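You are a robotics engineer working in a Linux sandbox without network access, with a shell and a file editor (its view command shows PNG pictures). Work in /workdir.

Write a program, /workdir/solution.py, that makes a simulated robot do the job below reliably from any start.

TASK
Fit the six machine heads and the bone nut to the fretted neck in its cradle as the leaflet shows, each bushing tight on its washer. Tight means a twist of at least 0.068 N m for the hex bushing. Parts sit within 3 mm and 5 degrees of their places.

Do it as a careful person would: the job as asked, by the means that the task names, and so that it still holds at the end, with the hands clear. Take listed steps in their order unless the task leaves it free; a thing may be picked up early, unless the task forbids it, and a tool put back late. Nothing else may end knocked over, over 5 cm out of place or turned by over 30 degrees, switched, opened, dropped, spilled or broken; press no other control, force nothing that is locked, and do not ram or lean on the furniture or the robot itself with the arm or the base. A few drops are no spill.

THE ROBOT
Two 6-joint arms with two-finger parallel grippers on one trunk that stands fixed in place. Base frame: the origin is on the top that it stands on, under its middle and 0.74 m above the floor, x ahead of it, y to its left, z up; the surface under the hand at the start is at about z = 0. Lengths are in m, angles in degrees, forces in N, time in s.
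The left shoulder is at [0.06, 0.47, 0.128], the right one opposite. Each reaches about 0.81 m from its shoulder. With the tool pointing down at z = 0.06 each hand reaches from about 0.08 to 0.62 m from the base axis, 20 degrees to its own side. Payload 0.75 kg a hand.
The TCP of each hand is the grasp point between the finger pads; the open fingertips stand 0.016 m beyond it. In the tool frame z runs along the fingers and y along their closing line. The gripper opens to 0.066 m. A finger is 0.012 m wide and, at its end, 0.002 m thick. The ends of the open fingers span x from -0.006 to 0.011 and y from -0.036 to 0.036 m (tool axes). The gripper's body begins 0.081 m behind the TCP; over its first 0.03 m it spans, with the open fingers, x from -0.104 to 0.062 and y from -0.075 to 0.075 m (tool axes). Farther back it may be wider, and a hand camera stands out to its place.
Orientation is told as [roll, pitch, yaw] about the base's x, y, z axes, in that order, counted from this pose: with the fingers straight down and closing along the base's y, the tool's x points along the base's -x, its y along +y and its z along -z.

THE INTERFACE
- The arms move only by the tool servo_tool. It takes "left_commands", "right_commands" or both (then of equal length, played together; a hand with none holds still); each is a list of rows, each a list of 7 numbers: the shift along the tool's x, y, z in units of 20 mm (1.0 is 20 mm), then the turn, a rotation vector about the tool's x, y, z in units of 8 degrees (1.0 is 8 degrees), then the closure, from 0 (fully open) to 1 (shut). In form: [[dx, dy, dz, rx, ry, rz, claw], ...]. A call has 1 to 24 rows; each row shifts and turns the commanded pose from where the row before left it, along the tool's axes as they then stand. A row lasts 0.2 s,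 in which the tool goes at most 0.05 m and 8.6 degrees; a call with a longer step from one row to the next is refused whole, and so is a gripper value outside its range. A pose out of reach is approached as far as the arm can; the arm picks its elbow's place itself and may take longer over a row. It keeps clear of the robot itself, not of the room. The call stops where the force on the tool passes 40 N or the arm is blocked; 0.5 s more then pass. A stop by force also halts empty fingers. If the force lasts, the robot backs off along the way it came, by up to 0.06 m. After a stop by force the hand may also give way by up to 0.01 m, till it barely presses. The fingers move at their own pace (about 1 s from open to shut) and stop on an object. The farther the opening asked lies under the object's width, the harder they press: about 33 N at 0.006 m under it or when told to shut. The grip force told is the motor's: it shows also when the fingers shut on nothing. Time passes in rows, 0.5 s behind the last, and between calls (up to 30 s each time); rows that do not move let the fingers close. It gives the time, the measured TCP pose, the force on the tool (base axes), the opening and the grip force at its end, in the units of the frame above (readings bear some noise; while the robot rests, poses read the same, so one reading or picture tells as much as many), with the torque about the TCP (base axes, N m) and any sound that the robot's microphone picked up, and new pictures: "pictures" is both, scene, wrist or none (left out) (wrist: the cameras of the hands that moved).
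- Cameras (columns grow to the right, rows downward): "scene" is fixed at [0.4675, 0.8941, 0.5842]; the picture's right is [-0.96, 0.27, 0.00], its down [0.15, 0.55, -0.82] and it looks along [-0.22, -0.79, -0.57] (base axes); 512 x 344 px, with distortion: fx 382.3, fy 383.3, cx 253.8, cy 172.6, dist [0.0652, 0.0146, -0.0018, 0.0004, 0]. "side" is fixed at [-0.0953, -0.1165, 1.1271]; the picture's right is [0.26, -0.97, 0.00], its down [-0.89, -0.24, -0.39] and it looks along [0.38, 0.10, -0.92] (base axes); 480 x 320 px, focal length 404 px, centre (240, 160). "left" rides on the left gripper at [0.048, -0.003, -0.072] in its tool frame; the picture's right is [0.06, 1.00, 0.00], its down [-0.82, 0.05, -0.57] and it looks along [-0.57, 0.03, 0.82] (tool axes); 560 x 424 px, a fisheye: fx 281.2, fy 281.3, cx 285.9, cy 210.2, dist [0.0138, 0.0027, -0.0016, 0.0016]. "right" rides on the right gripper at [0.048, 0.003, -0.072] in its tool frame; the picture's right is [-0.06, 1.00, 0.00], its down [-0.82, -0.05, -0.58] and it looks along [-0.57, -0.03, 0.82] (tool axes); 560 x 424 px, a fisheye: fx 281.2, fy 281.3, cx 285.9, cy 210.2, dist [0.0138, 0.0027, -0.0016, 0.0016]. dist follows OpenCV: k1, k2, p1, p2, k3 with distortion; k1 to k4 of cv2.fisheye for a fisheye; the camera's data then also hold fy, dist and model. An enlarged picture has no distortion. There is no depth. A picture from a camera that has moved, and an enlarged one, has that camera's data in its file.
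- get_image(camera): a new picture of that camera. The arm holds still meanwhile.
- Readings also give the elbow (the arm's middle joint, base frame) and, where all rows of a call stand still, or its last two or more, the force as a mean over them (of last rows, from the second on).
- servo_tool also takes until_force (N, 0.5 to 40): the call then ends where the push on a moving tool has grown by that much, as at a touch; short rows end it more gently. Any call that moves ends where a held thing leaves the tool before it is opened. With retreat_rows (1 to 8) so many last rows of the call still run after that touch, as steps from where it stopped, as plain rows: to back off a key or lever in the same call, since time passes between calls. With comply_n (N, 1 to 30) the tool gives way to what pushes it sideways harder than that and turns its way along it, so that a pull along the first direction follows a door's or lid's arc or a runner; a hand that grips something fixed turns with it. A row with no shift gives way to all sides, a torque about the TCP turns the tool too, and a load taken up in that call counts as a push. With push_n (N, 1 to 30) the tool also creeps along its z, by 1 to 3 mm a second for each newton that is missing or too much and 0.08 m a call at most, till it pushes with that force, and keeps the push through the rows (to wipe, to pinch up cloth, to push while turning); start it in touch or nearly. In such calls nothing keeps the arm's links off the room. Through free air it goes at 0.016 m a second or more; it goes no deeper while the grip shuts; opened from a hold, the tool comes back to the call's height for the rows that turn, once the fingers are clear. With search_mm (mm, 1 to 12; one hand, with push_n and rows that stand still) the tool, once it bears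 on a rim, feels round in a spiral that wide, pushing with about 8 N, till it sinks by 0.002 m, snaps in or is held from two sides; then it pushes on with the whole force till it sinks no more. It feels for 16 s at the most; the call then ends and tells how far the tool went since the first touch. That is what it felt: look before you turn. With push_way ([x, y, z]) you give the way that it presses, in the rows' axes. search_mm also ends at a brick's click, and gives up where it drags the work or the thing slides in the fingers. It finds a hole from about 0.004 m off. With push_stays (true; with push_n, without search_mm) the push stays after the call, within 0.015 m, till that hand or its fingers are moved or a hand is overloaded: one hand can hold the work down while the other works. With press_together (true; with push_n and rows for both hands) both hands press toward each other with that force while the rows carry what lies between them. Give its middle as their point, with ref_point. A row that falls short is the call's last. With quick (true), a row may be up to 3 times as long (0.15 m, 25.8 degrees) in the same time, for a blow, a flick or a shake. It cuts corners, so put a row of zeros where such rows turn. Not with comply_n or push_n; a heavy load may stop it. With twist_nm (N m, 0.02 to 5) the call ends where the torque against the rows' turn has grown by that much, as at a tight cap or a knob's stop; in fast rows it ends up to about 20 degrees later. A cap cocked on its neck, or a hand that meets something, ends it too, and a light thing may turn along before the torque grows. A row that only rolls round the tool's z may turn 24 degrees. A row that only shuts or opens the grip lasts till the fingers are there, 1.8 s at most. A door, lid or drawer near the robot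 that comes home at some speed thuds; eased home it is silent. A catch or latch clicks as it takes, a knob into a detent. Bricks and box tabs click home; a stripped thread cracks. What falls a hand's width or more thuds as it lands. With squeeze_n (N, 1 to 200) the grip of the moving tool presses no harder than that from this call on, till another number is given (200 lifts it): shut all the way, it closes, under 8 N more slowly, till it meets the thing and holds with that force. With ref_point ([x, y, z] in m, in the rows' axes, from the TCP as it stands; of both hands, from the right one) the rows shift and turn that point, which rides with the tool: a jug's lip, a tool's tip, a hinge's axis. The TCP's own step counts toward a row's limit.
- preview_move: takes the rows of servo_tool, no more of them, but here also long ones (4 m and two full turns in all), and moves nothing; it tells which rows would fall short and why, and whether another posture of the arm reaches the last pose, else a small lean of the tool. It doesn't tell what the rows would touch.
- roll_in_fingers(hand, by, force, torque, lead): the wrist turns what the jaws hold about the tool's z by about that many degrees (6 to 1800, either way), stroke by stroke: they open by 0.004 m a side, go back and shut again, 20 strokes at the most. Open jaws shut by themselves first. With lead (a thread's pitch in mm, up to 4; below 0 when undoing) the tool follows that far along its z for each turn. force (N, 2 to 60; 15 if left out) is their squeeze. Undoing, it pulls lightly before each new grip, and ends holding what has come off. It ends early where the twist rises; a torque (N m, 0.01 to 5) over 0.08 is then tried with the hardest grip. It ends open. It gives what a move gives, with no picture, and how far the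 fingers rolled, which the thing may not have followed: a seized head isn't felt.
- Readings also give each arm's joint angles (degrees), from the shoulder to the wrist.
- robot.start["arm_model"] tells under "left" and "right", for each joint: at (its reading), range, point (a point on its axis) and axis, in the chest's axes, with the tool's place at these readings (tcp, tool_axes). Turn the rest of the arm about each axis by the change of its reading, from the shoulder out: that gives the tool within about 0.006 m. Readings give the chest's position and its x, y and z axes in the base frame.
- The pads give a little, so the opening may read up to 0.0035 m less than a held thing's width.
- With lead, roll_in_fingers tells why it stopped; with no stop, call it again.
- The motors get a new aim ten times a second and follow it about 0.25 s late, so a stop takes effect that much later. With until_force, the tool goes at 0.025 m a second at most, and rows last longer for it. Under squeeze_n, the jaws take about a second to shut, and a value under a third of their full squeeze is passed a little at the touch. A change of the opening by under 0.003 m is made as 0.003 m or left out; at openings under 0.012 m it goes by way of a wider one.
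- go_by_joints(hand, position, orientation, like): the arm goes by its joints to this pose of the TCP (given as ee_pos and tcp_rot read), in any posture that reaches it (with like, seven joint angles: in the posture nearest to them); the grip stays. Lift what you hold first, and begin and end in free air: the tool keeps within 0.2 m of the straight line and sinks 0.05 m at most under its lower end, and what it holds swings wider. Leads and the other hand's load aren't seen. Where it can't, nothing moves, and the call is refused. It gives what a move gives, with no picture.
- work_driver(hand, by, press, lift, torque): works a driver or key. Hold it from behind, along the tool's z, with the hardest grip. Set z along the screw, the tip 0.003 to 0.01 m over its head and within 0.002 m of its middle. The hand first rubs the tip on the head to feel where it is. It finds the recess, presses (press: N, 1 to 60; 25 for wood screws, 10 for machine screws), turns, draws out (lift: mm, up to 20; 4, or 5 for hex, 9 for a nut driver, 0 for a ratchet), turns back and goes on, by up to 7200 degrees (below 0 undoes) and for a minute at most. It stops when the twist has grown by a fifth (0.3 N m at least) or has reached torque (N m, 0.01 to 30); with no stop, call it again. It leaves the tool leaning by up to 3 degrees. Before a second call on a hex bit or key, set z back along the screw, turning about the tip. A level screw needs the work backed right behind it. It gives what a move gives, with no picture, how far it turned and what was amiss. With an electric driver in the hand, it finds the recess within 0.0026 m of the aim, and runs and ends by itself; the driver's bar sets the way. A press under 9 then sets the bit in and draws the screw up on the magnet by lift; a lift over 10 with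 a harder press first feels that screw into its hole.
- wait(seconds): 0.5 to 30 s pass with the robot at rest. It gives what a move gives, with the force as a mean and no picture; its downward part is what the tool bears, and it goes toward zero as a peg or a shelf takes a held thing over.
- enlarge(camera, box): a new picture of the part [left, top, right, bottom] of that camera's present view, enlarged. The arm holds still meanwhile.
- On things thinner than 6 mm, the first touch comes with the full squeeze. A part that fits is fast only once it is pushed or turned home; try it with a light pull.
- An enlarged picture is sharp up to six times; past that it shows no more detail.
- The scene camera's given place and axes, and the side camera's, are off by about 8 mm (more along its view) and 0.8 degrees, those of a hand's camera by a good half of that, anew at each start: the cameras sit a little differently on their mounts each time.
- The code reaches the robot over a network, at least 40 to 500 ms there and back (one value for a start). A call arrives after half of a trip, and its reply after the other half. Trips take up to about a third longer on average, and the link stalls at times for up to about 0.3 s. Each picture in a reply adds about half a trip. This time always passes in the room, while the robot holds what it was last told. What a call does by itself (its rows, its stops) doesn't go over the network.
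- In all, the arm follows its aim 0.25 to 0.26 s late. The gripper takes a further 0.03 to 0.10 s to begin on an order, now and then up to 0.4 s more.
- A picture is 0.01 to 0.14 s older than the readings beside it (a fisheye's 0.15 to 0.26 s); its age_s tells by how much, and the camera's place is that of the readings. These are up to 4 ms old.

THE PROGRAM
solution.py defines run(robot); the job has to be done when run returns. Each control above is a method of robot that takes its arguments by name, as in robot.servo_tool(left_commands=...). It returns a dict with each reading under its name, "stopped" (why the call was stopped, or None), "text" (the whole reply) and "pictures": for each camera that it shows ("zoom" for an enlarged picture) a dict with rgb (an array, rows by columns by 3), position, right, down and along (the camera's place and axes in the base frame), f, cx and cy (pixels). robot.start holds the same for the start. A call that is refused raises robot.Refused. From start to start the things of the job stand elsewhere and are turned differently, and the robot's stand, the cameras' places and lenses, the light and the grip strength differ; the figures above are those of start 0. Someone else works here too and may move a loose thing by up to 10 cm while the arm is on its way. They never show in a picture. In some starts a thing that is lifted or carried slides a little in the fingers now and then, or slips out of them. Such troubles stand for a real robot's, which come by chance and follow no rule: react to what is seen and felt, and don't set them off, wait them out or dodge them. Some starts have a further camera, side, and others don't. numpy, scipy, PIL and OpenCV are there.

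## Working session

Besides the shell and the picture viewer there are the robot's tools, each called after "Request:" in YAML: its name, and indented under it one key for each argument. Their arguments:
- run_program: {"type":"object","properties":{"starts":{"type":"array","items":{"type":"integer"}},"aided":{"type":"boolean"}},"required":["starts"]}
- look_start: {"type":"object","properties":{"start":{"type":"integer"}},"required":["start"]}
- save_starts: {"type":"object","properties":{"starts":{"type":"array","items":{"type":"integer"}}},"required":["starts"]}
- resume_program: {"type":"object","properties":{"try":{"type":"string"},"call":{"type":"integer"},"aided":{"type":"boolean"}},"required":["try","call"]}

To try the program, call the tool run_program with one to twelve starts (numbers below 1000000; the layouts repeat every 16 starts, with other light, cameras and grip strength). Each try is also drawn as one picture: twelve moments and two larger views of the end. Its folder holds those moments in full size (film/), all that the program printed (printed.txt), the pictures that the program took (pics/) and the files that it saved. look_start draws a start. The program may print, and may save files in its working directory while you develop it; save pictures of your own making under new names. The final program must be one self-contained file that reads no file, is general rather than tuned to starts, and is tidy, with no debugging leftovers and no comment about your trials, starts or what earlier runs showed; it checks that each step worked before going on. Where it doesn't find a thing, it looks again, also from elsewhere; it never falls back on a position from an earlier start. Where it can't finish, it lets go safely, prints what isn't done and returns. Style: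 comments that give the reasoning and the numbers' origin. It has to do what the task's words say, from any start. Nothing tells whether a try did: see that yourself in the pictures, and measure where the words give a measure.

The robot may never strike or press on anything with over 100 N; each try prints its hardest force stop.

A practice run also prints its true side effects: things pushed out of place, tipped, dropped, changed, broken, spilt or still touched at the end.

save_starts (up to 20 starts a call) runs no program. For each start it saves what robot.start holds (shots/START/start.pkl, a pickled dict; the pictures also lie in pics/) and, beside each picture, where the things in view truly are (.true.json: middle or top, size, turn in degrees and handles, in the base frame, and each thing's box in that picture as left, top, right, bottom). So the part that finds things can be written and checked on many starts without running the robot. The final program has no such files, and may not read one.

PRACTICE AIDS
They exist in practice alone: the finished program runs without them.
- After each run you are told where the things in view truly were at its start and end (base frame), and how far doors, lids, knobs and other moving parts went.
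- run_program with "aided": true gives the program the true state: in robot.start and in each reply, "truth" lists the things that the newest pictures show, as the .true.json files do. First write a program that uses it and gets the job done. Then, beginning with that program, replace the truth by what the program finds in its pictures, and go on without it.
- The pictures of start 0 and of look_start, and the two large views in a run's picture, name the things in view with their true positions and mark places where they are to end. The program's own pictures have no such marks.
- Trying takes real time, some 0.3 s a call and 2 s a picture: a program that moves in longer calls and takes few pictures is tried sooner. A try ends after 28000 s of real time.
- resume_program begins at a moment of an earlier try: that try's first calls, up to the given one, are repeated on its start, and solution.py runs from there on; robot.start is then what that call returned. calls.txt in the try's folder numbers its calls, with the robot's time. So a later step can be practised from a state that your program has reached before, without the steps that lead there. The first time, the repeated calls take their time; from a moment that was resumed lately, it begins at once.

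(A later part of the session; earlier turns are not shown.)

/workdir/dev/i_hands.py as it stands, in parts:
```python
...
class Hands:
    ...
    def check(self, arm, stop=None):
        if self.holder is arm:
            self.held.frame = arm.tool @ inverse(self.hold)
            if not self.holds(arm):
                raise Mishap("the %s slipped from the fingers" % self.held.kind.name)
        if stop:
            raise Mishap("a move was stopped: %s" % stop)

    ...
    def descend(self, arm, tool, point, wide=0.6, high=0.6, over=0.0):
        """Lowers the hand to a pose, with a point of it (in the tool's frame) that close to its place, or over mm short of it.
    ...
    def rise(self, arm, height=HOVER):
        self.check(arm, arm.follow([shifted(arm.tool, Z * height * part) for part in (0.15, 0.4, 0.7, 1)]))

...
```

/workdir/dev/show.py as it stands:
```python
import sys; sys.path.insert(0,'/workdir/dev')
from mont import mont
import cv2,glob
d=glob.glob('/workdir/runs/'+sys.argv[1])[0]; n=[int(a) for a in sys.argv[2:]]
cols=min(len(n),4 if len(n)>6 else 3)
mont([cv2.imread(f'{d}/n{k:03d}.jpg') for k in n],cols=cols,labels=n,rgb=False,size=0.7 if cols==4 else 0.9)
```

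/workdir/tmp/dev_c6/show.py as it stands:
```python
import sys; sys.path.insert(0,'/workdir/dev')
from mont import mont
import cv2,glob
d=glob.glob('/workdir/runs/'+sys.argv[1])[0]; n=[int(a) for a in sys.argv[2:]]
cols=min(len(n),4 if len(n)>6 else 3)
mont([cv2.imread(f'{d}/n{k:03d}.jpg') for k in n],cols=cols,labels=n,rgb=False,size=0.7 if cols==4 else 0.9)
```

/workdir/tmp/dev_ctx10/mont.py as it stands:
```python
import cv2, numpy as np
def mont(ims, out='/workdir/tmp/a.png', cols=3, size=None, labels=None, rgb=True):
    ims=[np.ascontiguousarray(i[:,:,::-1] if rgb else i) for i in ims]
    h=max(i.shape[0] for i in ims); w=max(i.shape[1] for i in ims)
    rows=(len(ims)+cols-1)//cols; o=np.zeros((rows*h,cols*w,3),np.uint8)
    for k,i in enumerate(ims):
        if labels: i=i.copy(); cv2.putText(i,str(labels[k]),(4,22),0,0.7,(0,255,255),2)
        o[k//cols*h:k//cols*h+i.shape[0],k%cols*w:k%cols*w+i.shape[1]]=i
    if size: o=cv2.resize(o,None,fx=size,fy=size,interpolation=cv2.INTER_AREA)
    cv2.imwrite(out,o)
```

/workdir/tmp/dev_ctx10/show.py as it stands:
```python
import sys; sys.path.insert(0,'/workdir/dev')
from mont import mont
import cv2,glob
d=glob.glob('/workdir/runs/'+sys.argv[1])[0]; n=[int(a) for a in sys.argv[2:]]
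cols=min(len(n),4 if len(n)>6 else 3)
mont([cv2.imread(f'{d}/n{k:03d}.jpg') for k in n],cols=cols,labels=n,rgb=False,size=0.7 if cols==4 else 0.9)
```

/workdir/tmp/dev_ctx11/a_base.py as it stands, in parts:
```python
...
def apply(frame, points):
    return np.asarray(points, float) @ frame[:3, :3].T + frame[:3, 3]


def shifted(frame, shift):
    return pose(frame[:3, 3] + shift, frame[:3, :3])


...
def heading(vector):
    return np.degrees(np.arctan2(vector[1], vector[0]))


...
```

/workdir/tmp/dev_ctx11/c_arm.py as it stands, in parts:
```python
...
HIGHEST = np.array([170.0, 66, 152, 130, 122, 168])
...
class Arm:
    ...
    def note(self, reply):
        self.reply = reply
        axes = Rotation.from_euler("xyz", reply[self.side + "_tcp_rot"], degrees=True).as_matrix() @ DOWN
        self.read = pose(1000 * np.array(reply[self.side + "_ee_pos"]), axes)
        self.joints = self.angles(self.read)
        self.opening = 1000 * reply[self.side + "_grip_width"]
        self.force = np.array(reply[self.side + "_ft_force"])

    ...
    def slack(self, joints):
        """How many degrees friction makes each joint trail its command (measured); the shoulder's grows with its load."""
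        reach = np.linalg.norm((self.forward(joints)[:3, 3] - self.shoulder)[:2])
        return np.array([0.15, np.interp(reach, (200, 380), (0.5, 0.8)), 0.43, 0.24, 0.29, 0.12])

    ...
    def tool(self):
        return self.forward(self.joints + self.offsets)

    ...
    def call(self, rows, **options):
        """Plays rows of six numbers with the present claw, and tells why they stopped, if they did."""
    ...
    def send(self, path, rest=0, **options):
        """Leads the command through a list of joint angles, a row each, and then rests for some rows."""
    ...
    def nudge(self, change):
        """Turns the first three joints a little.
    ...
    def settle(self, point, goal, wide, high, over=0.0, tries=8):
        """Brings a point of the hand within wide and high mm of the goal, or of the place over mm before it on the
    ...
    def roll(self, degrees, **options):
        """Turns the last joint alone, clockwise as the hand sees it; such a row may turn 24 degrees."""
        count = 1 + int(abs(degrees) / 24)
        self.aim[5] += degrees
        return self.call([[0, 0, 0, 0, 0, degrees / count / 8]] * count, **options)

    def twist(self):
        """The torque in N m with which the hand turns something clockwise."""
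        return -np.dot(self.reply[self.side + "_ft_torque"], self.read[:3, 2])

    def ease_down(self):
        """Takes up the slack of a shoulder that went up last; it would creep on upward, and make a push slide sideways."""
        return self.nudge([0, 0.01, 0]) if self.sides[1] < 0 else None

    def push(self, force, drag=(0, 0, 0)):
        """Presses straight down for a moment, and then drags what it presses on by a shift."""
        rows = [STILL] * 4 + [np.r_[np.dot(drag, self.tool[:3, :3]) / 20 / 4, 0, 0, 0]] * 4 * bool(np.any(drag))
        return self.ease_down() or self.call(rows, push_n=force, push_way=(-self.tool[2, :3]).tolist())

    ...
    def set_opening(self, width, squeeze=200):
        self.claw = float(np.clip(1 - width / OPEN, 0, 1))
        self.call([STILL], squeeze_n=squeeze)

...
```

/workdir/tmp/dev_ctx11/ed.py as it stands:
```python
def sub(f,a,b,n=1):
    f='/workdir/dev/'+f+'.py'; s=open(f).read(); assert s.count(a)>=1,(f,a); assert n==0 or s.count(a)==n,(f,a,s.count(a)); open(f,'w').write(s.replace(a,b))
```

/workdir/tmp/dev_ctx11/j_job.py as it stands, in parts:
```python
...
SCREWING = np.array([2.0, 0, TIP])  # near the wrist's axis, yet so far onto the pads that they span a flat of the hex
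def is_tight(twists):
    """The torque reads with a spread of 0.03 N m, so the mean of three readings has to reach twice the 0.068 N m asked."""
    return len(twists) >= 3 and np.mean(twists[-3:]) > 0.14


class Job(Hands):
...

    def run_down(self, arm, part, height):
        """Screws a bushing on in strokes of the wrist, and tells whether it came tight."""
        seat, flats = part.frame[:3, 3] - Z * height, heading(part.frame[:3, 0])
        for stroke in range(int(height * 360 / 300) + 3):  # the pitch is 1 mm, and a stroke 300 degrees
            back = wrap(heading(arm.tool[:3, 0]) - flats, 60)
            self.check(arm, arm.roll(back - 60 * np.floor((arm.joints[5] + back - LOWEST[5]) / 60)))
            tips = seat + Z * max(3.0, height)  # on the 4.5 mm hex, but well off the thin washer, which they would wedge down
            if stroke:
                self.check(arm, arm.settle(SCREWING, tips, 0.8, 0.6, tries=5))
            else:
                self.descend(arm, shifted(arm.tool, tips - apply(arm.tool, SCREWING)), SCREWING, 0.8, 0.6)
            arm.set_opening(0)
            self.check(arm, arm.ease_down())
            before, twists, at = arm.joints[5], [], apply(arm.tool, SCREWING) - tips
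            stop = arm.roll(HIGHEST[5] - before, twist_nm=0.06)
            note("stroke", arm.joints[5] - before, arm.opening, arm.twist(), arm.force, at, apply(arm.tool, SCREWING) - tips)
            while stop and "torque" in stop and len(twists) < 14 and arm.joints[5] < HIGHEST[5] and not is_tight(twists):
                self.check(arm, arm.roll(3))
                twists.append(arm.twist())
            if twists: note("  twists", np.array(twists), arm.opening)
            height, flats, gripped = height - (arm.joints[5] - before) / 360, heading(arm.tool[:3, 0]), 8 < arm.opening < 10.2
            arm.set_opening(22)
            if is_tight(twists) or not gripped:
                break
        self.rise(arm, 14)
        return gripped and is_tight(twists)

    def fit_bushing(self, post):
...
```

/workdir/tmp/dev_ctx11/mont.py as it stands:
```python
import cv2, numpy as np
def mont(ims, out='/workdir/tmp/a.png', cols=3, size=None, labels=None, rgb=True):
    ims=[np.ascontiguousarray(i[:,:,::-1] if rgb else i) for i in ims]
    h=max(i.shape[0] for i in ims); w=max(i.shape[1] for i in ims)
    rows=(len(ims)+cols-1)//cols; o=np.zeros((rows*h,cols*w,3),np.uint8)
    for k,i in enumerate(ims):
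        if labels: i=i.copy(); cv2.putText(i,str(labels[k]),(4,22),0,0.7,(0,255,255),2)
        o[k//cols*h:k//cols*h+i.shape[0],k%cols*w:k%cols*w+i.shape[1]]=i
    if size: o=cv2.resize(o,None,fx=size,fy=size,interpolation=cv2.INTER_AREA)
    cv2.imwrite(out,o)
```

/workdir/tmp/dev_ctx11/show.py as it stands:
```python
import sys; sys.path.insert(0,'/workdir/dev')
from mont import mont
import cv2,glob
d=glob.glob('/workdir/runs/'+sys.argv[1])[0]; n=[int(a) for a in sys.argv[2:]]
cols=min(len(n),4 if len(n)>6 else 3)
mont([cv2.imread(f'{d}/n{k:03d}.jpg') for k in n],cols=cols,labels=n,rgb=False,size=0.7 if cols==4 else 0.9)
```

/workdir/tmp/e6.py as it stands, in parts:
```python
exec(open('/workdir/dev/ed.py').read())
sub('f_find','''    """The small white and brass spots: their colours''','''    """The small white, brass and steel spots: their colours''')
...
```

```bash
cd /workdir && awk '/CHECKPOINT 19/{f=1} f' runs/039_start162/log.txt | cut -c1-200 | head -50; echo; awk '/CHECKPOINT 19/{f=1} f' runs/039_start172/log.txt | cut -c1-200 | head -50; echo; awk '/CHECKPOINT 3/{f=1} f' runs/039_start168/log.txt | cut -c1-200 | head -30
```

```text
[1260 1970] CHECKPOINT 19
[1260 1970] plan nut [286.27 231.25  10.32] cost 16.41 via left grip 131
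[1262 1978] see 0.89 215 moved [-0.13  2.44  0.94] [-0.55  0.93 -0.4 ] #234
[1266 1982] descend [-1.2 -3.1  6.4] [ 0.3 -0.5  4.7] [ 0.7 -0.8  3.6] -> [-0.18 -0.12 -0.25] 0.63
[1267 1984] gripped 3.80 33.40
[1269 1985] see 0.94 117 moved [-1.08  0.21 -1.43] [0.6  7.04 0.91] #235
[1269 1985] in hand True [ 0.1   0.13 -1.28] [ 0.88 -6.63  0.46]
[1277 1995] descend [ 0.8 -1.9  5.2] [ 0.9 -2.1  5.2] [-0.3 -0.7  1.5] -> [-1.31 -0.64  1.05] 0.22
[1279 1998] plan nut [244.7  211.66   9.95] cost 11.72 via left grip 155
[1281 2005] see 0.96 183 moved [-0.51  3.12 -1.34] [ 1.44 -3.49 -0.81] #236
[1291 2017] descend [1.2 1.9 6.6] [-0.5 -0.2  4.4] [ 0.1 -1.9  3.3] -> [-0.64 -0.92  0.61] 1.29
[1292 2019] gripped 40.90 32.40
[1294 2021] see 0.94 210 moved [-2.16 -1.99  1.27] [-2.77  6.12  0.95] #237
[1294 2021] in hand True [-0.7  -1.28  0.57] [ 1.24 -7.36  1.34]
[1299 2030] descend [0.4 0.5 5.3] [0.4 0.5 5.3] [-1.1  0.1  3.3] -> [-0.84 -0.55  0.81] 0.36
[1301 2033] plan nut [246.17 211.16   2.49] cost 6.39 via left grip 18
[1304 2042] see 0.93 241 moved [0.31 0.15 0.48] [ 3.01  0.72 -0.6 ] #238
[1309 2050] descend [-0.9 -1.2  7.7] [ 0.7 -0.1  5.3] [-0.   0.3  3.7] -> [-0.43  0.11  0.72] 0.68
[1310 2051] gripped 40.70 32.20
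[1312 2053] see 0.96 190 moved [ 0.88 -0.14 -1.86] [  3.14 -13.13  -0.82] #239
[1312 2053] in hand True [-0.59  1.58  0.51] [  3.35 -13.11   2.06]
[1318 2065] descend [ 0.5 -3.6  5.6] [-0.7  0.2  5. ] [-0.8  0.8  3.8] -> [-0.53  0.37 -0.76] 0.08
[1320 2068] plan nut [246.32 213.66  -0.3 ] cost 1.16 direct left grip 1
[1322 2072] see 0.72 280 moved [-0.44 -0.47 -0.05] [0.57 1.5  3.22] #240
[1326 2078] descend [-0.6 -1.   5.5] [ 1.2 -0.7  4.9] [0.5 0.3 2.1] -> [0.52 0.14 0.13] 0.53
[1327 2079] gripped 3.60 33.00
[1329 2080] see 0.71 195 moved [ 0.33  0.2  -0.2 ] [-6.2  -7.26  0.27] #241
[1329 2080] in hand True [0.55 0.58 0.38] [2.32 8.71 0.85]
[1332 2090] see 0.96 165 moved [0.39 0.97 0.21] [ 0.42 -0.28  0.35] #242
[1333 2090] see 0.67 193 moved [-0.09  0.02  0.04] [-0.02  0.96  0.4 ] #243
[1333 2090] in hand False [0.55 0.58 0.38] [2.32 8.71 0.85]
[1333 2090] MISHAP the nut does not show in the fingers
[1336 2094] see 0.98 137 moved [0.18 0.77 0.04] [ 0.53 -0.25  0.42] #244
[1337 2094] see 0.68 192 moved [-0.14  0.06 -0.66] [0.23 4.72 0.27] #245
[1337 2094] in hand False [0.55 0.58 0.38] [2.32 8.71 0.85]
[1337 2094] MISHAP the nut does not show in the fingers
[1344 2107] descend [ 1.3 -0.1  6.8] [0.7 0.3 5.1] [-0.   0.9  2.3] -> [0.13 0.6  0.55] 0.29
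[1346 2109] plan nut [330.75 330.    -0.3 ] cost 1.25 direct left grip 8
[1348 2115] see 0.64 229 moved [-0.78 -0.02  2.3 ] [2.66 0.05 0.38] #246
[1348 2115] MISHAP a nut is no longer where it was
[1351 2122] lookout #247
[1352 2122] spot white [330.23 330.31   6.  ] nut 0.99 177 [330.94 330.66   8.03] -1.00 #248
[1352 2122] plan nut [330.94 330.66   8.03] cost 16.57 via left grip 132
[1354 2130] see 0.93 210 moved [-0.63  0.58  2.31] [ 3.57 -0.97 -0.27] #249
[1360 2138] descend [ 0.3 -0.4  8.5] [-0.6 -0.2  4.8] [-0.8  0.   2.7] -> [-0.03  0.32  0.07] 0.66
[1361 2139] gripped 3.80 33.10
[1363 2141] see 0.98 84 moved [ 0.19  0.5  -2.03] [-2.23  0.86  0.5 ] #250
[1363 2141] in hand True [ 0.34  0.25 -2.1 ] [-0.44  2.48  0.04]
[1368 2148] descend [ 0.1 -1.2  7. ] [ 0.3 -0.5  4.8] [0.1 0.2 3.2] -> [-0.53  0.64  0.92] 0.43
[1370 2150] plan nut [245.55 213.01   9.95] cost 11.73 via left grip 155

[1214 1678] CHECKPOINT 19
[1214 1678] plan nut [650.53 345.08  -0.54] cost 1.19 direct left grip 8
[1216 1683] see 0.96 240 moved [-2.24  0.59  1.12] [0.01 0.42 0.12] #229
[1221 1688] descend [ 0.  -3.5  7. ] [ 0.2 -1.4  4.2] [-0.2 -1.5  1.8] -> [-0.1  -0.34  0.54] 0.35
[1222 1689] gripped 3.80 32.50
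[1224 1690] see 0.92 181 moved [-0.59  0.25  1.  ] [-0.19  0.67  0.05] #230
[1224 1690] in hand True [ 0.69  0.04 -0.45] [-0.43 -0.21  0.2 ]
[1226 1695] see 0.94 249 moved [ 0.71  0.66 -1.68] [ 0.59 -0.44  0.51] #231
[1227 1695] see 0.93 181 moved [-0.86  0.05  0.78] [0.29 0.55 0.05] #232
[1227 1695] in hand True [ 1.58 -0.03 -1.24] [-0.15 -0.77  0.14]
[1234 1704] descend [ 2.4 -2.2  3.8] [-1.6 -0.6  1.5] -> [-0.32 -0.66  2.01] 0.44
[1238 1707] sink 4.05 [-0.1 -1.4  6.   2.9] [-0.6 -0.8  2.3  2.2] [-0.5 -0.9  2.2  4.9] [-0.2 -1.   1.9  7.3]
[1239 1707] see 0.92 190 moved [-2.66 -0.13  2.38] [-0.97  2.52  0.13] #233
[1239 1707] in hand True [ 4.61  0.23 -3.44] [-1.03 -3.29  0.59]
[1239 1707] sunk 2.17 [-3.13 -0.36  4.26] 2.68
[1242 1710] see 0.96 264 moved [ 0.86  0.26 -0.72] [ 0.54 -0.28  0.6 ] #234
[1243 1710] see 0.92 171 moved [ 2.45  0.13 -2.03] [ 0.97 -1.32 -0.11] #235
[1243 1710] in hand True [ 2.03 -0.03 -1.44] [-0.17 -1.97  0.12]
[1249 1716] descend [ 0.2 -0.3  6.1] [0.5 0.2 4.5] -> [ 0.33 -0.05  3.99] 0.81
[1255 1721] sink 4.05 [ 0.4 -0.2  5.8  0. ] [-2.  -0.7  1.7  0. ] [-1.2 -0.6  1.4  1.9] [-0.4 -0.6  1.   3.5] [-0.2 -0.6  1.1  5. ] [-0.1 -0.6  1.   6.5]
[1256 1721] see 0.93 177 moved [-0.81 -0.07  0.59] [-0.28  1.87  0.03] #236
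[1256 1721] in hand True [ 3.07  0.06 -1.94] [-0.41 -3.84  0.25]
[1256 1721] sunk 3.10 [-1.12  0.24  1.54] 1.73
[1260 1727] see 0.99 490 moved [ 0.37  0.24 -0.38] [ 0.28 -0.17  0.12] #237
[1267 1736] descend [ 0.2  1.2 11. ] [ 0.5 -1.   3.9] [-0.7  1.4 -0.5] -> [-0.5  -0.54  0.32] 0.45
[1268 1737] pressed [ 0.75 -2.13  0.15] [ 0.   2.7 15.2]
[1271 1740] see 0.96 701 moved [-0.41  0.16 -0.49] [ 0.14 -0.43  0.19] #238
[1272 1740] see 0.96 233 moved [ 3.91 -0.14 -0.24] [-2.6   0.38 -0.22] #239
[1272 1740] SEATED nut [ 3.87 -0.37 -0.25] [-2.6   0.39 -0.21]
[1272 1740] MISHAP the nut does not sit in its slot
[1272 1740] plan nut [299.82 -52.08  56.77] cost 1.20 direct right grip 3
[1276 1751] see 0.93 238 moved [ 0.88 -0.44  0.64] [ 1.44 -1.64  0.27] #240
[1281 1757] descend [ 0.3 -0.9  4.2] [-0.5 -0.4  4.3] [0.4 1.2 5. ] -> [0.6  0.45 0.2 ] 0.33
[1282 1758] gripped 3.80 33.10
[1284 1759] see 0.94 225 moved [-0.28  0.   -0.16] [ 2.93  0.44 -0.26] #241
[1284 1759] in hand True [ 0.94 -0.23  0.36] [-2.85  0.6  -0.03]
[1286 1765] see 0.94 202 moved [ 0.59  0.48 -0.94] [ 0.39 -0.32  0.33] #242
[1287 1765] see 0.93 221 moved [ 0.03  0.06 -0.  ] [ 0.21 -0.01 -0.03] #243
[1287 1765] in hand True [ 0.97 -0.16  0.37] [-2.64  0.61 -0.06]
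[1292 1771] descend [ 2.5 -2.3  5.3] [-2.9  0.4  3.6] -> [-0.17  0.44  3.71] 0.50
[1297 1775] sink 4.05 [-0.   0.5  5.9  0. ] [0.5 0.8 4.7 1.8] [0.6 0.6 1.5 1.6] [0.5 0.5 1.4 3.5] [0.5 0.4 0.5 4.5]
[1298 1775] see 0.95 172 moved [-0.09  0.08  0.13] [ 1.62  0.97 -0.18] #244
[1298 1775] in hand True [0.81 0.07 0.22] [-1.02 -0.34 -0.27]
[1298 1775] sunk 3.56 [ 0.34 -0.25  0.62] 1.53
[1303 1787] see 0.99 506 moved [ 0.47  0.97 -1.09] [ 0.4  -0.33  0.14] #245
[1308 1793] descend [ 2.  -1.5 10.4] [1.9 1.6 4.6] [1.1 0.2 3. ] -> [ 0.36  0.83 -0.65] 0.23
[1309 1794] pressed [ 1.31 -0.58  0.28] [-0.4  2.5 15.9]
[1312 1797] see 0.96 703 moved [ 0.36  0.37 -0.33] [ 0.22 -0.58  0.33] #246
[1313 1797] see 0.96 249 moved [ 1.41 -0.45 -0.34] [-2.27  0.21 -0.03] #247
[1313 1797] SEATED nut [-1.38  0.66 -0.34] [ 2.26 -0.22 -0.01]

[229 338] CHECKPOINT 3
[229 338] plan machine head [235.4  283.57  -0.36] cost 0.83 direct left grip 2
[231 342] see 0.91 290 moved [-1.15  0.97 -0.09] [-0.01 -0.15  0.25] #80
[239 352] descend [ 1.8 -0.9  6.7] [-0.1 -0.   5.3] [-1.4  0.   2. ] -> [-1.12 -0.01 -0.29] 0.10
[240 353] gripped 4.20 33.30
[242 354] see 0.84 160 moved [-0.81  0.16 -0.84] [ 0.12  0.38 -0.1 ] #81
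[242 354] in hand True [0.05 0.1  0.53] [-0.03 -0.4  -0.03]
[244 359] see 0.93 333 moved [-0.42  0.03 -0.4 ] [-0.49 -0.33 -0.02] #82
[245 359] see 0.91 160 moved [ 0.   -0.03 -0.01] [-0.08 -0.09  0.01] #83
[245 359] in hand True [0.02 0.16 0.56] [ 0.05 -0.32 -0.01]
[250 365] descend [ 0.4 -2.   8. ] [0.2 0.5 3.7] -> [ 0.53 -0.21  1.82] 0.65
[253 368] sink 5.00 [0.  0.1 5.3 1.5] [-0.4  0.1  3.7  2.8] [-0.6  0.6  0.6  2.8]
[254 368] see 0.87 142 moved [ 0.02 -0.01 -0.04] [ 0.05 -0.02 -0.  ] #84
[254 368] in hand True [-0.    0.14  0.61] [ 0.07 -0.37 -0.  ]
[254 368] sunk 4.36 [-0.53  0.62  0.6 ] 0.32
[257 371] see 0.93 429 moved [-0.43  0.12  0.12] [ 0.22 -0.39 -0.13] #85
[258 371] see 0.90 268 moved [ 0.43  0.04 -0.31] [0.24 0.54 0.19] #86
[258 371] SEATED head [-0.29  0.59 -0.13] [-0.78  0.54  0.05]
[258 371] CHECKPOINT 4
[258 371] plan machine head [316.2  383.29  -0.94] cost 0.65 direct left grip 94
[260 374] see 0.89 321 moved [-1.37  1.16 -0.3 ] [-0.24 -0.33 -0.09] #87
[265 381] descend [1.5 1.2 7.6] [-0.8  0.4  6.2] [-2.  -0.4  2. ] -> [-0.16 -0.38  0.39] 0.30
[266 382] gripped 4.20 32.60
[268 383] see 0.88 217 moved [-0.1   0.01  0.07] [ 0.01  0.02 -0.07] #88
[268 383] in hand True [ 0.01 -0.19  0.32] [-0.1  -0.08  0.2 ]
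[270 388] see 0.94 261 moved [-0.35  0.19 -0.42] [-0.23  0.73 -0.15] #89
[271 388] see 0.92 215 moved [ 0.    0.05 -0.2 ] [-0.01  0.12 -0.05] #90
[271 388] in hand True [-0.04 -0.14  0.54] [ 0.02 -0.12  0.18]
[277 396] descend [-1.2  0.7  8. ] [-0.1 -0.9  4.8] -> [ 1.09 -0.76  2.83] 0.11
[280 398] sink 5.00 [ 1.7 -0.8  7.6  2.8] [ 0.4 -0.5  4.8  2.9] [ 0.2 -0.2  0.4  1.6]
```

```bash
cd /workdir && cp -r dev tmp/dev_ctx12a && cat dev/ed.py && python3 - <<'E'
exec(open('dev/ed.py').read())
sub('c_arm','''    def ease_down(self):
        """Takes up the slack of a shoulder that went up last; it would creep on upward, and make a push slide sideways."""
        return self.nudge([0, 0.01, 0]) if self.sides[1] < 0 else None
''','''    def ease_off(self):
        """Leaves the shoulder in the middle of its slack; from the edge it may slip on by 3 mm at any time."""
        lead, self.sides = self.aim - 0.8 * self.slack(self.joints) * self.sides * [0, 1, 0, 0, 0, 0], self.sides * [1, 0, 1, 1, 1, 1]
        return self.send([lead])

    def ease_down(self):
        """Takes up the shoulder's slack, so that the hand is ready to go down."""
        return self.nudge([0, 0.01, 0])
''')
sub('c_arm','''        return self.ease_down() or self.call(rows, push_n=force''','''        stop = self.ease_down() if self.sides[1] < 0 else None  # else the shoulder creeps on upward, and the push slides sideways
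        return stop or self.call(rows, push_n=force''')
sub('j_job','''    def run_down(self, arm, part, height):''','''    def grip_hex(self, arm, seat, height):
        """Shuts the fingers on the 4.5 mm hex of a bushing that stands some height over its seat, and tells whether they hold it.

        Shut below the washer's top, they would wedge that into the wood; their height is known to about 1 mm.
        """
        tips = seat + Z * max(3.0, height)
        if apply(arm.tool, SCREWING)[2] > tips[2] + 8:
            self.descend(arm, shifted(arm.tool, tips - apply(arm.tool, SCREWING)), SCREWING, 0.8, 0.6)
        for _ in range(5):
            self.check(arm, arm.settle(SCREWING, tips, 0.8, 0.6, tries=5) or arm.ease_off())
            note("poised", apply(arm.tool, SCREWING) - tips)
            if seat[2] + 2.2 < apply(arm.tool, SCREWING)[2] < seat[2] + max(0, height) + 3.8:
                arm.set_opening(0)
                note("shut at", apply(arm.tool, SCREWING)[2] - seat[2], height, arm.opening)
                return arm.opening > 8
        return False

    def run_down(self, arm, part, height):''')
sub('j_job','''        for stroke in range(int(height * 360 / 300) + 3):  # the pitch is 1 mm, and a stroke 300 degrees
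''','''        twists = []
        for _ in range(int(height * 360 / 300) + 3):  # the pitch is 1 mm, and a stroke 300 degrees
''')
sub('j_job','''            tips = seat + Z * max(3.0, height)  # on the 4.5 mm hex, but well off the thin washer, which they would wedge down
            if stroke:
                self.check(arm, arm.settle(SCREWING, tips, 0.8, 0.6, tries=5))
            else:
                self.descend(arm, shifted(arm.tool, tips - apply(arm.tool, SCREWING)), SCREWING, 0.8, 0.6)
            arm.set_opening(0)
            self.check(arm, arm.ease_down())
            before, twists, at = arm.joints[5], [], apply(arm.tool, SCREWING) - tips
            stop = arm.roll(HIGHEST[5] - before, twist_nm=0.06)
            note("stroke", arm.joints[5] - before, arm.opening, arm.twist(), arm.force, at, apply(arm.tool, SCREWING) - tips)
''','''            if not self.grip_hex(arm, seat, height):
                break
            self.check(arm, arm.ease_down())
            before, twists = arm.joints[5], []
            stop = arm.roll(HIGHEST[5] - before, twist_nm=0.06)
            note("stroke", arm.joints[5] - before, arm.opening, arm.twist(), arm.force, apply(arm.tool, SCREWING) - seat)
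''')
sub('j_job','''            height, flats, gripped = height - (arm.joints[5] - before) / 360, heading(arm.tool[:3, 0]), 8 < arm.opening < 10.2
            arm.set_opening(22)
            if is_tight(twists) or not gripped:
                break
        self.rise(arm, 14)
        return gripped and is_tight(twists)
''','''            if not 8 < arm.opening < 10.2:  # the fingers have slid off the hex, or ridden up its corners
                twists = []
                break
            if is_tight(twists):
                break
            height, flats = height - (arm.joints[5] - before) / 360, heading(arm.tool[:3, 0])
            arm.set_opening(22)
        arm.set_opening(22)
        self.rise(arm, 14)
        return is_tight(twists)
''')
E
sed -n '/def grip_hex/,/def fit_nut/p' dev/j_job.py; grep -n "nut" runs/039_start162/log.txt | head -5 | cut -c1-200; grep -n -B6 "does not show" runs/039_start168/log.txt | cut -c1-200 | head -40; awk '/DROPPING/{f=1} f' runs/039_start173/log.txt | grep -v lookout | cut -c1-200 | head -40
```

```text
def sub(f,a,b,n=1):
    f='/workdir/dev/'+f+'.py'; s=open(f).read(); assert s.count(a)>=1,(f,a); assert n==0 or s.count(a)==n,(f,a,s.count(a)); open(f,'w').write(s.replace(a,b))
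    def grip_hex(self, arm, seat, height):
        """Shuts the fingers on the 4.5 mm hex of a bushing that stands some height over its seat, and tells whether they hold it.

        Shut below the washer's top, they would wedge that into the wood; their height is known to about 1 mm.
        """
        tips = seat + Z * max(3.0, height)
        if apply(arm.tool, SCREWING)[2] > tips[2] + 8:
            self.descend(arm, shifted(arm.tool, tips - apply(arm.tool, SCREWING)), SCREWING, 0.8, 0.6)
        for _ in range(5):
            self.check(arm, arm.settle(SCREWING, tips, 0.8, 0.6, tries=5) or arm.ease_off())
            note("poised", apply(arm.tool, SCREWING) - tips)
            if seat[2] + 2.2 < apply(arm.tool, SCREWING)[2] < seat[2] + max(0, height) + 3.8:
                arm.set_opening(0)
                note("shut at", apply(arm.tool, SCREWING)[2] - seat[2], height, arm.opening)
                return arm.opening > 8
        return False

    def run_down(self, arm, part, height):
        """Screws a bushing on in strokes of the wrist, and tells whether it came tight."""
        seat, flats = part.frame[:3, 3] - Z * height, heading(part.frame[:3, 0])
        twists = []
        for _ in range(int(height * 360 / 300) + 3):  # the pitch is 1 mm, and a stroke 300 degrees
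            back = wrap(heading(arm.tool[:3, 0]) - flats, 60)
            self.check(arm, arm.roll(back - 60 * np.floor((arm.joints[5] + back - LOWEST[5]) / 60)))
            if not self.grip_hex(arm, seat, height):
                break
            self.check(arm, arm.ease_down())
            before, twists = arm.joints[5], []
            stop = arm.roll(HIGHEST[5] - before, twist_nm=0.06)
            note("stroke", arm.joints[5] - before, arm.opening, arm.twist(), arm.force, apply(arm.tool, SCREWING) - seat)
            while stop and "torque" in stop and len(twists) < 14 and arm.joints[5] < HIGHEST[5] and not is_tight(twists):
                self.check(arm, arm.roll(3))
                twists.append(arm.twist())
            if twists: note("  twists", np.array(twists), arm.opening)
            if not 8 < arm.opening < 10.2:  # the fingers have slid off the hex, or ridden up its corners
                twists = []
                break
            if is_tight(twists):
                break
            height, flats = height - (arm.joints[5] - before) / 360, heading(arm.tool[:3, 0])
            arm.set_opening(22)
        arm.set_opening(22)
        self.rise(arm, 14)
        return is_tight(twists)

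    def fit_bushing(self, post):
        part, arm, tight, neck = self.loose(BUSHING), self.left, False, self.bench.frames["neck"]
        if self.held or np.linalg.norm((part.frame[:3, 3] - apply(neck, post))[:2]) > 5:
            self.put_over_post(part, post, 27, -8.45, 15)
        axes = neck[:3, :3] @ tool_axes(heading(apply(neck, post) - arm.shoulder))
        hover = pose(apply(neck, post + Z * (POST_TOP + TIP + 9)), axes)
        for _ in range(5):
            self.travel(arm, hover, 22, [part])
            height = self.gauge_bushing(arm, part, post)
            if tight and height < 0.7:
                part.fitted = True
                return
            if gap(arm.tool, hover)[0] > 20:
                self.travel(arm, hover, 22, [part])
            tight = self.run_down(arm, part, height)
        raise Mishap("a bushing does not come tight")

    def fit_nut(self):
41:[60 110] spot white [289.57 233.46   6.  ] nut 0.95 61 [286.27 231.25  10.32] -1.00 #32
576:[1260 1970] plan nut [286.27 231.25  10.32] cost 16.41 via left grip 131
583:[1279 1998] plan nut [244.7  211.66   9.95] cost 11.72 via left grip 155
590:[1301 2033] plan nut [246.17 211.16   2.49] cost 6.39 via left grip 18
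597:[1320 2068] plan nut [246.32 213.66  -0.3 ] cost 1.16 direct left grip 1
100-[162 255] gripped 4.20 33.30
101-[164 256] see 0.94 224 moved [ 0.14 -0.04  0.22] [ 0.2  -0.65  1.51] #63
102-[164 256] in hand True [0.13 0.73 0.24] [0.09 0.39 0.89]
103-[166 262] see 0.95 358 moved [-0.18  0.19 -0.49] [-0.49  0.37 -0.06] #64
104-[167 262] see 0.52 48 moved [ 0.52 -5.86  0.15] [-61.61   2.11   1.79] #65
105-[167 262] in hand False [0.13 0.73 0.24] [0.09 0.39 0.89]
106:[167 262] MISHAP the machine head does not show in the fingers
107-[170 266] see 0.93 352 moved [-0.21 -0.1  -0.44] [-0.05  0.3   0.09] #66
108-[171 266] see 0.54 64 moved [-0.46 -8.06  2.99] [-61.35  -1.77  -2.15] #67
109-[171 266] in hand False [0.13 0.73 0.24] [0.09 0.39 0.89]
110:[171 266] MISHAP the machine head does not show in the fingers
[241 328] DROPPING [246.32 322.73  78.16] [-0.18 -0.73  0.66]
[245 333] spot white [216.29 282.21   6.  ] machine head 0.54 250 [186.83 292.07   8.3 ] -0.00 #82
[245 333] spot white [216.29 282.21   6.  ] machine head 0.39 153 [200.47 279.96  29.33] -0.73 #83
[246 333] spot white [186.4  277.53   6.  ] machine head 0.48 198 [217.17 284.02   9.91] -0.22 #84
[246 333] spot white [186.4  277.53   6.  ] machine head 0.52 192 [183.54 288.8   12.42] -0.28 #85
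[247 333] spot white [185.41 297.22   6.  ] machine head 0.45 173 [183.69 280.22  12.47] -0.02 #86
[247 333] spot white [185.41 297.22   6.  ] machine head 0.52 242 [187.84 290.23  -0.37] 1.00 #87
[252 356] spot white [186.52 292.04   6.  ] machine head 0.48 142 [186.47 302.07  10.8 ] -0.01 #90
[252 356] spot white [186.52 292.04   6.  ] machine head 0.55 136 [190.12 299.67  10.28] 0.01 #91
[253 356] spot white [216.07 281.24   6.  ] machine head 0.59 203 [189.88 292.52   9.62] -0.28 #92
[253 356] spot white [216.07 281.24   6.  ] machine head 0.42 157 [212.02 277.38  14.72] -0.27 #93
[256 368] spot white [187.36 294.23   6.  ] machine head 0.57 150 [189.38 298.57  10.71] -0.03 #95
[256 368] spot white [187.36 294.23   6.  ] machine head 0.55 182 [187.94 289.01  -1.19] 1.00 #96
[257 368] spot white [216.32 282.11   6.  ] machine head 0.56 193 [188.1  291.04  11.06] -0.28 #97
[257 368] spot white [216.32 282.11   6.  ] machine head 0.42 137 [222.57 281.23  12.88] -0.24 #98
[258 368] spot white [184.17 276.31   6.  ] machine head 0.47 164 [178.05 274.17  11.54] -0.01 #99
[258 368] spot white [184.17 276.31   6.  ] machine head 0.58 163 [188.1  287.27   9.71] 0.04 #100
[262 389] spot white [181.   291.73   6.  ] machine head 0.50 140 [197.25 294.88  31.11] -0.76 #102
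[262 389] spot white [181.   291.73   6.  ] machine head 0.59 163 [190.26 300.27  11.12] 0.04 #103
[263 389] spot white [212.85 282.44   6.  ] machine head 0.58 147 [190.06 300.04   9.56] 0.03 #104
[263 389] spot white [212.85 282.44   6.  ] machine head 0.46 142 [217.04 295.18  12.25] -0.26 #105
[266 401] spot white [213.79 282.34   6.  ] machine head 0.56 105 [195.7  285.08  29.12] -0.73 #107
[266 401] spot white [213.79 282.34   6.  ] machine head 0.48 143 [223.04 286.58  10.72] 0.00 #108
[267 401] spot white [183.07 296.36   6.  ] machine head 0.50 152 [191.93 293.74  10.06] 0.04 #109
[267 401] spot white [183.07 296.36   6.  ] machine head 0.55 102 [196.33 286.51  28.88] -0.73 #110
[270 411] spot white [240.93 725.1    6.  ] machine head 0.35 27 [244.87 711.03  30.73] -0.73 #112
[270 411] spot white [240.93 725.1    6.  ] machine head 0.33 28 [246.8  711.32  30.06] -0.73 #113
[275 421] spot white [175.35 516.22   6.  ] machine head 0.37 57 [157.5  507.86  29.99] -0.72 #116
[275 421] spot white [175.35 516.22   6.  ] machine head 0.51 135 [177.65 510.4    9.61] 0.02 #117
[282 436] spot white [217.01 282.91   6.  ] machine head 0.62 95 [185.01 278.85  12.75] -0.29 #121
[282 436] spot white [217.01 282.91   6.  ] machine head 0.53 145 [212.72 277.65   0.39] 1.00 #122
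[289 449] spot white [699.15 519.65   6.  ] machine head 0.50 243 [667.34 533.86   9.52] 0.01 #126
[289 449] spot white [699.15 519.65   6.  ] machine head 0.49 238 [692.61 530.    11.06] -0.02 #127
[289 449] MISHAP a machine head is not in sight
[292 460] spot white [214.49 282.97   6.  ] machine head 0.58 257 [186.56 290.91   2.94] 1.00 #129
[292 460] spot white [214.49 282.97   6.  ] machine head 0.46 256 [210.87 281.92  -1.21] 1.00 #130
[293 460] spot white [186.52 298.4    6.  ] machine head 0.48 159 [188.5  297.19  15.16] -0.30 #131
[293 460] spot white [186.52 298.4    6.  ] machine head 0.57 254 [186.88 290.28   3.66] 1.00 #132
[294 460] spot white [183.58 282.72   6.  ] machine head 0.48 191 [192.82 272.62  11.91] -0.01 #133
[294 460] spot white [183.58 282.72   6.  ] machine head 0.59 233 [186.93 284.61   0.65] 1.00 #134
```

```bash
cd /workdir && python3 dev/show.py 039_start162 32 234 240 241 243 248 && cp tmp/a.png tmp/b.png && python3 dev/show.py 039_start168 63 65 67 && cp tmp/a.png tmp/c.png && python3 dev/show.py 039_start173 82 86 92 102 121 129
```

```text
(no output)
```

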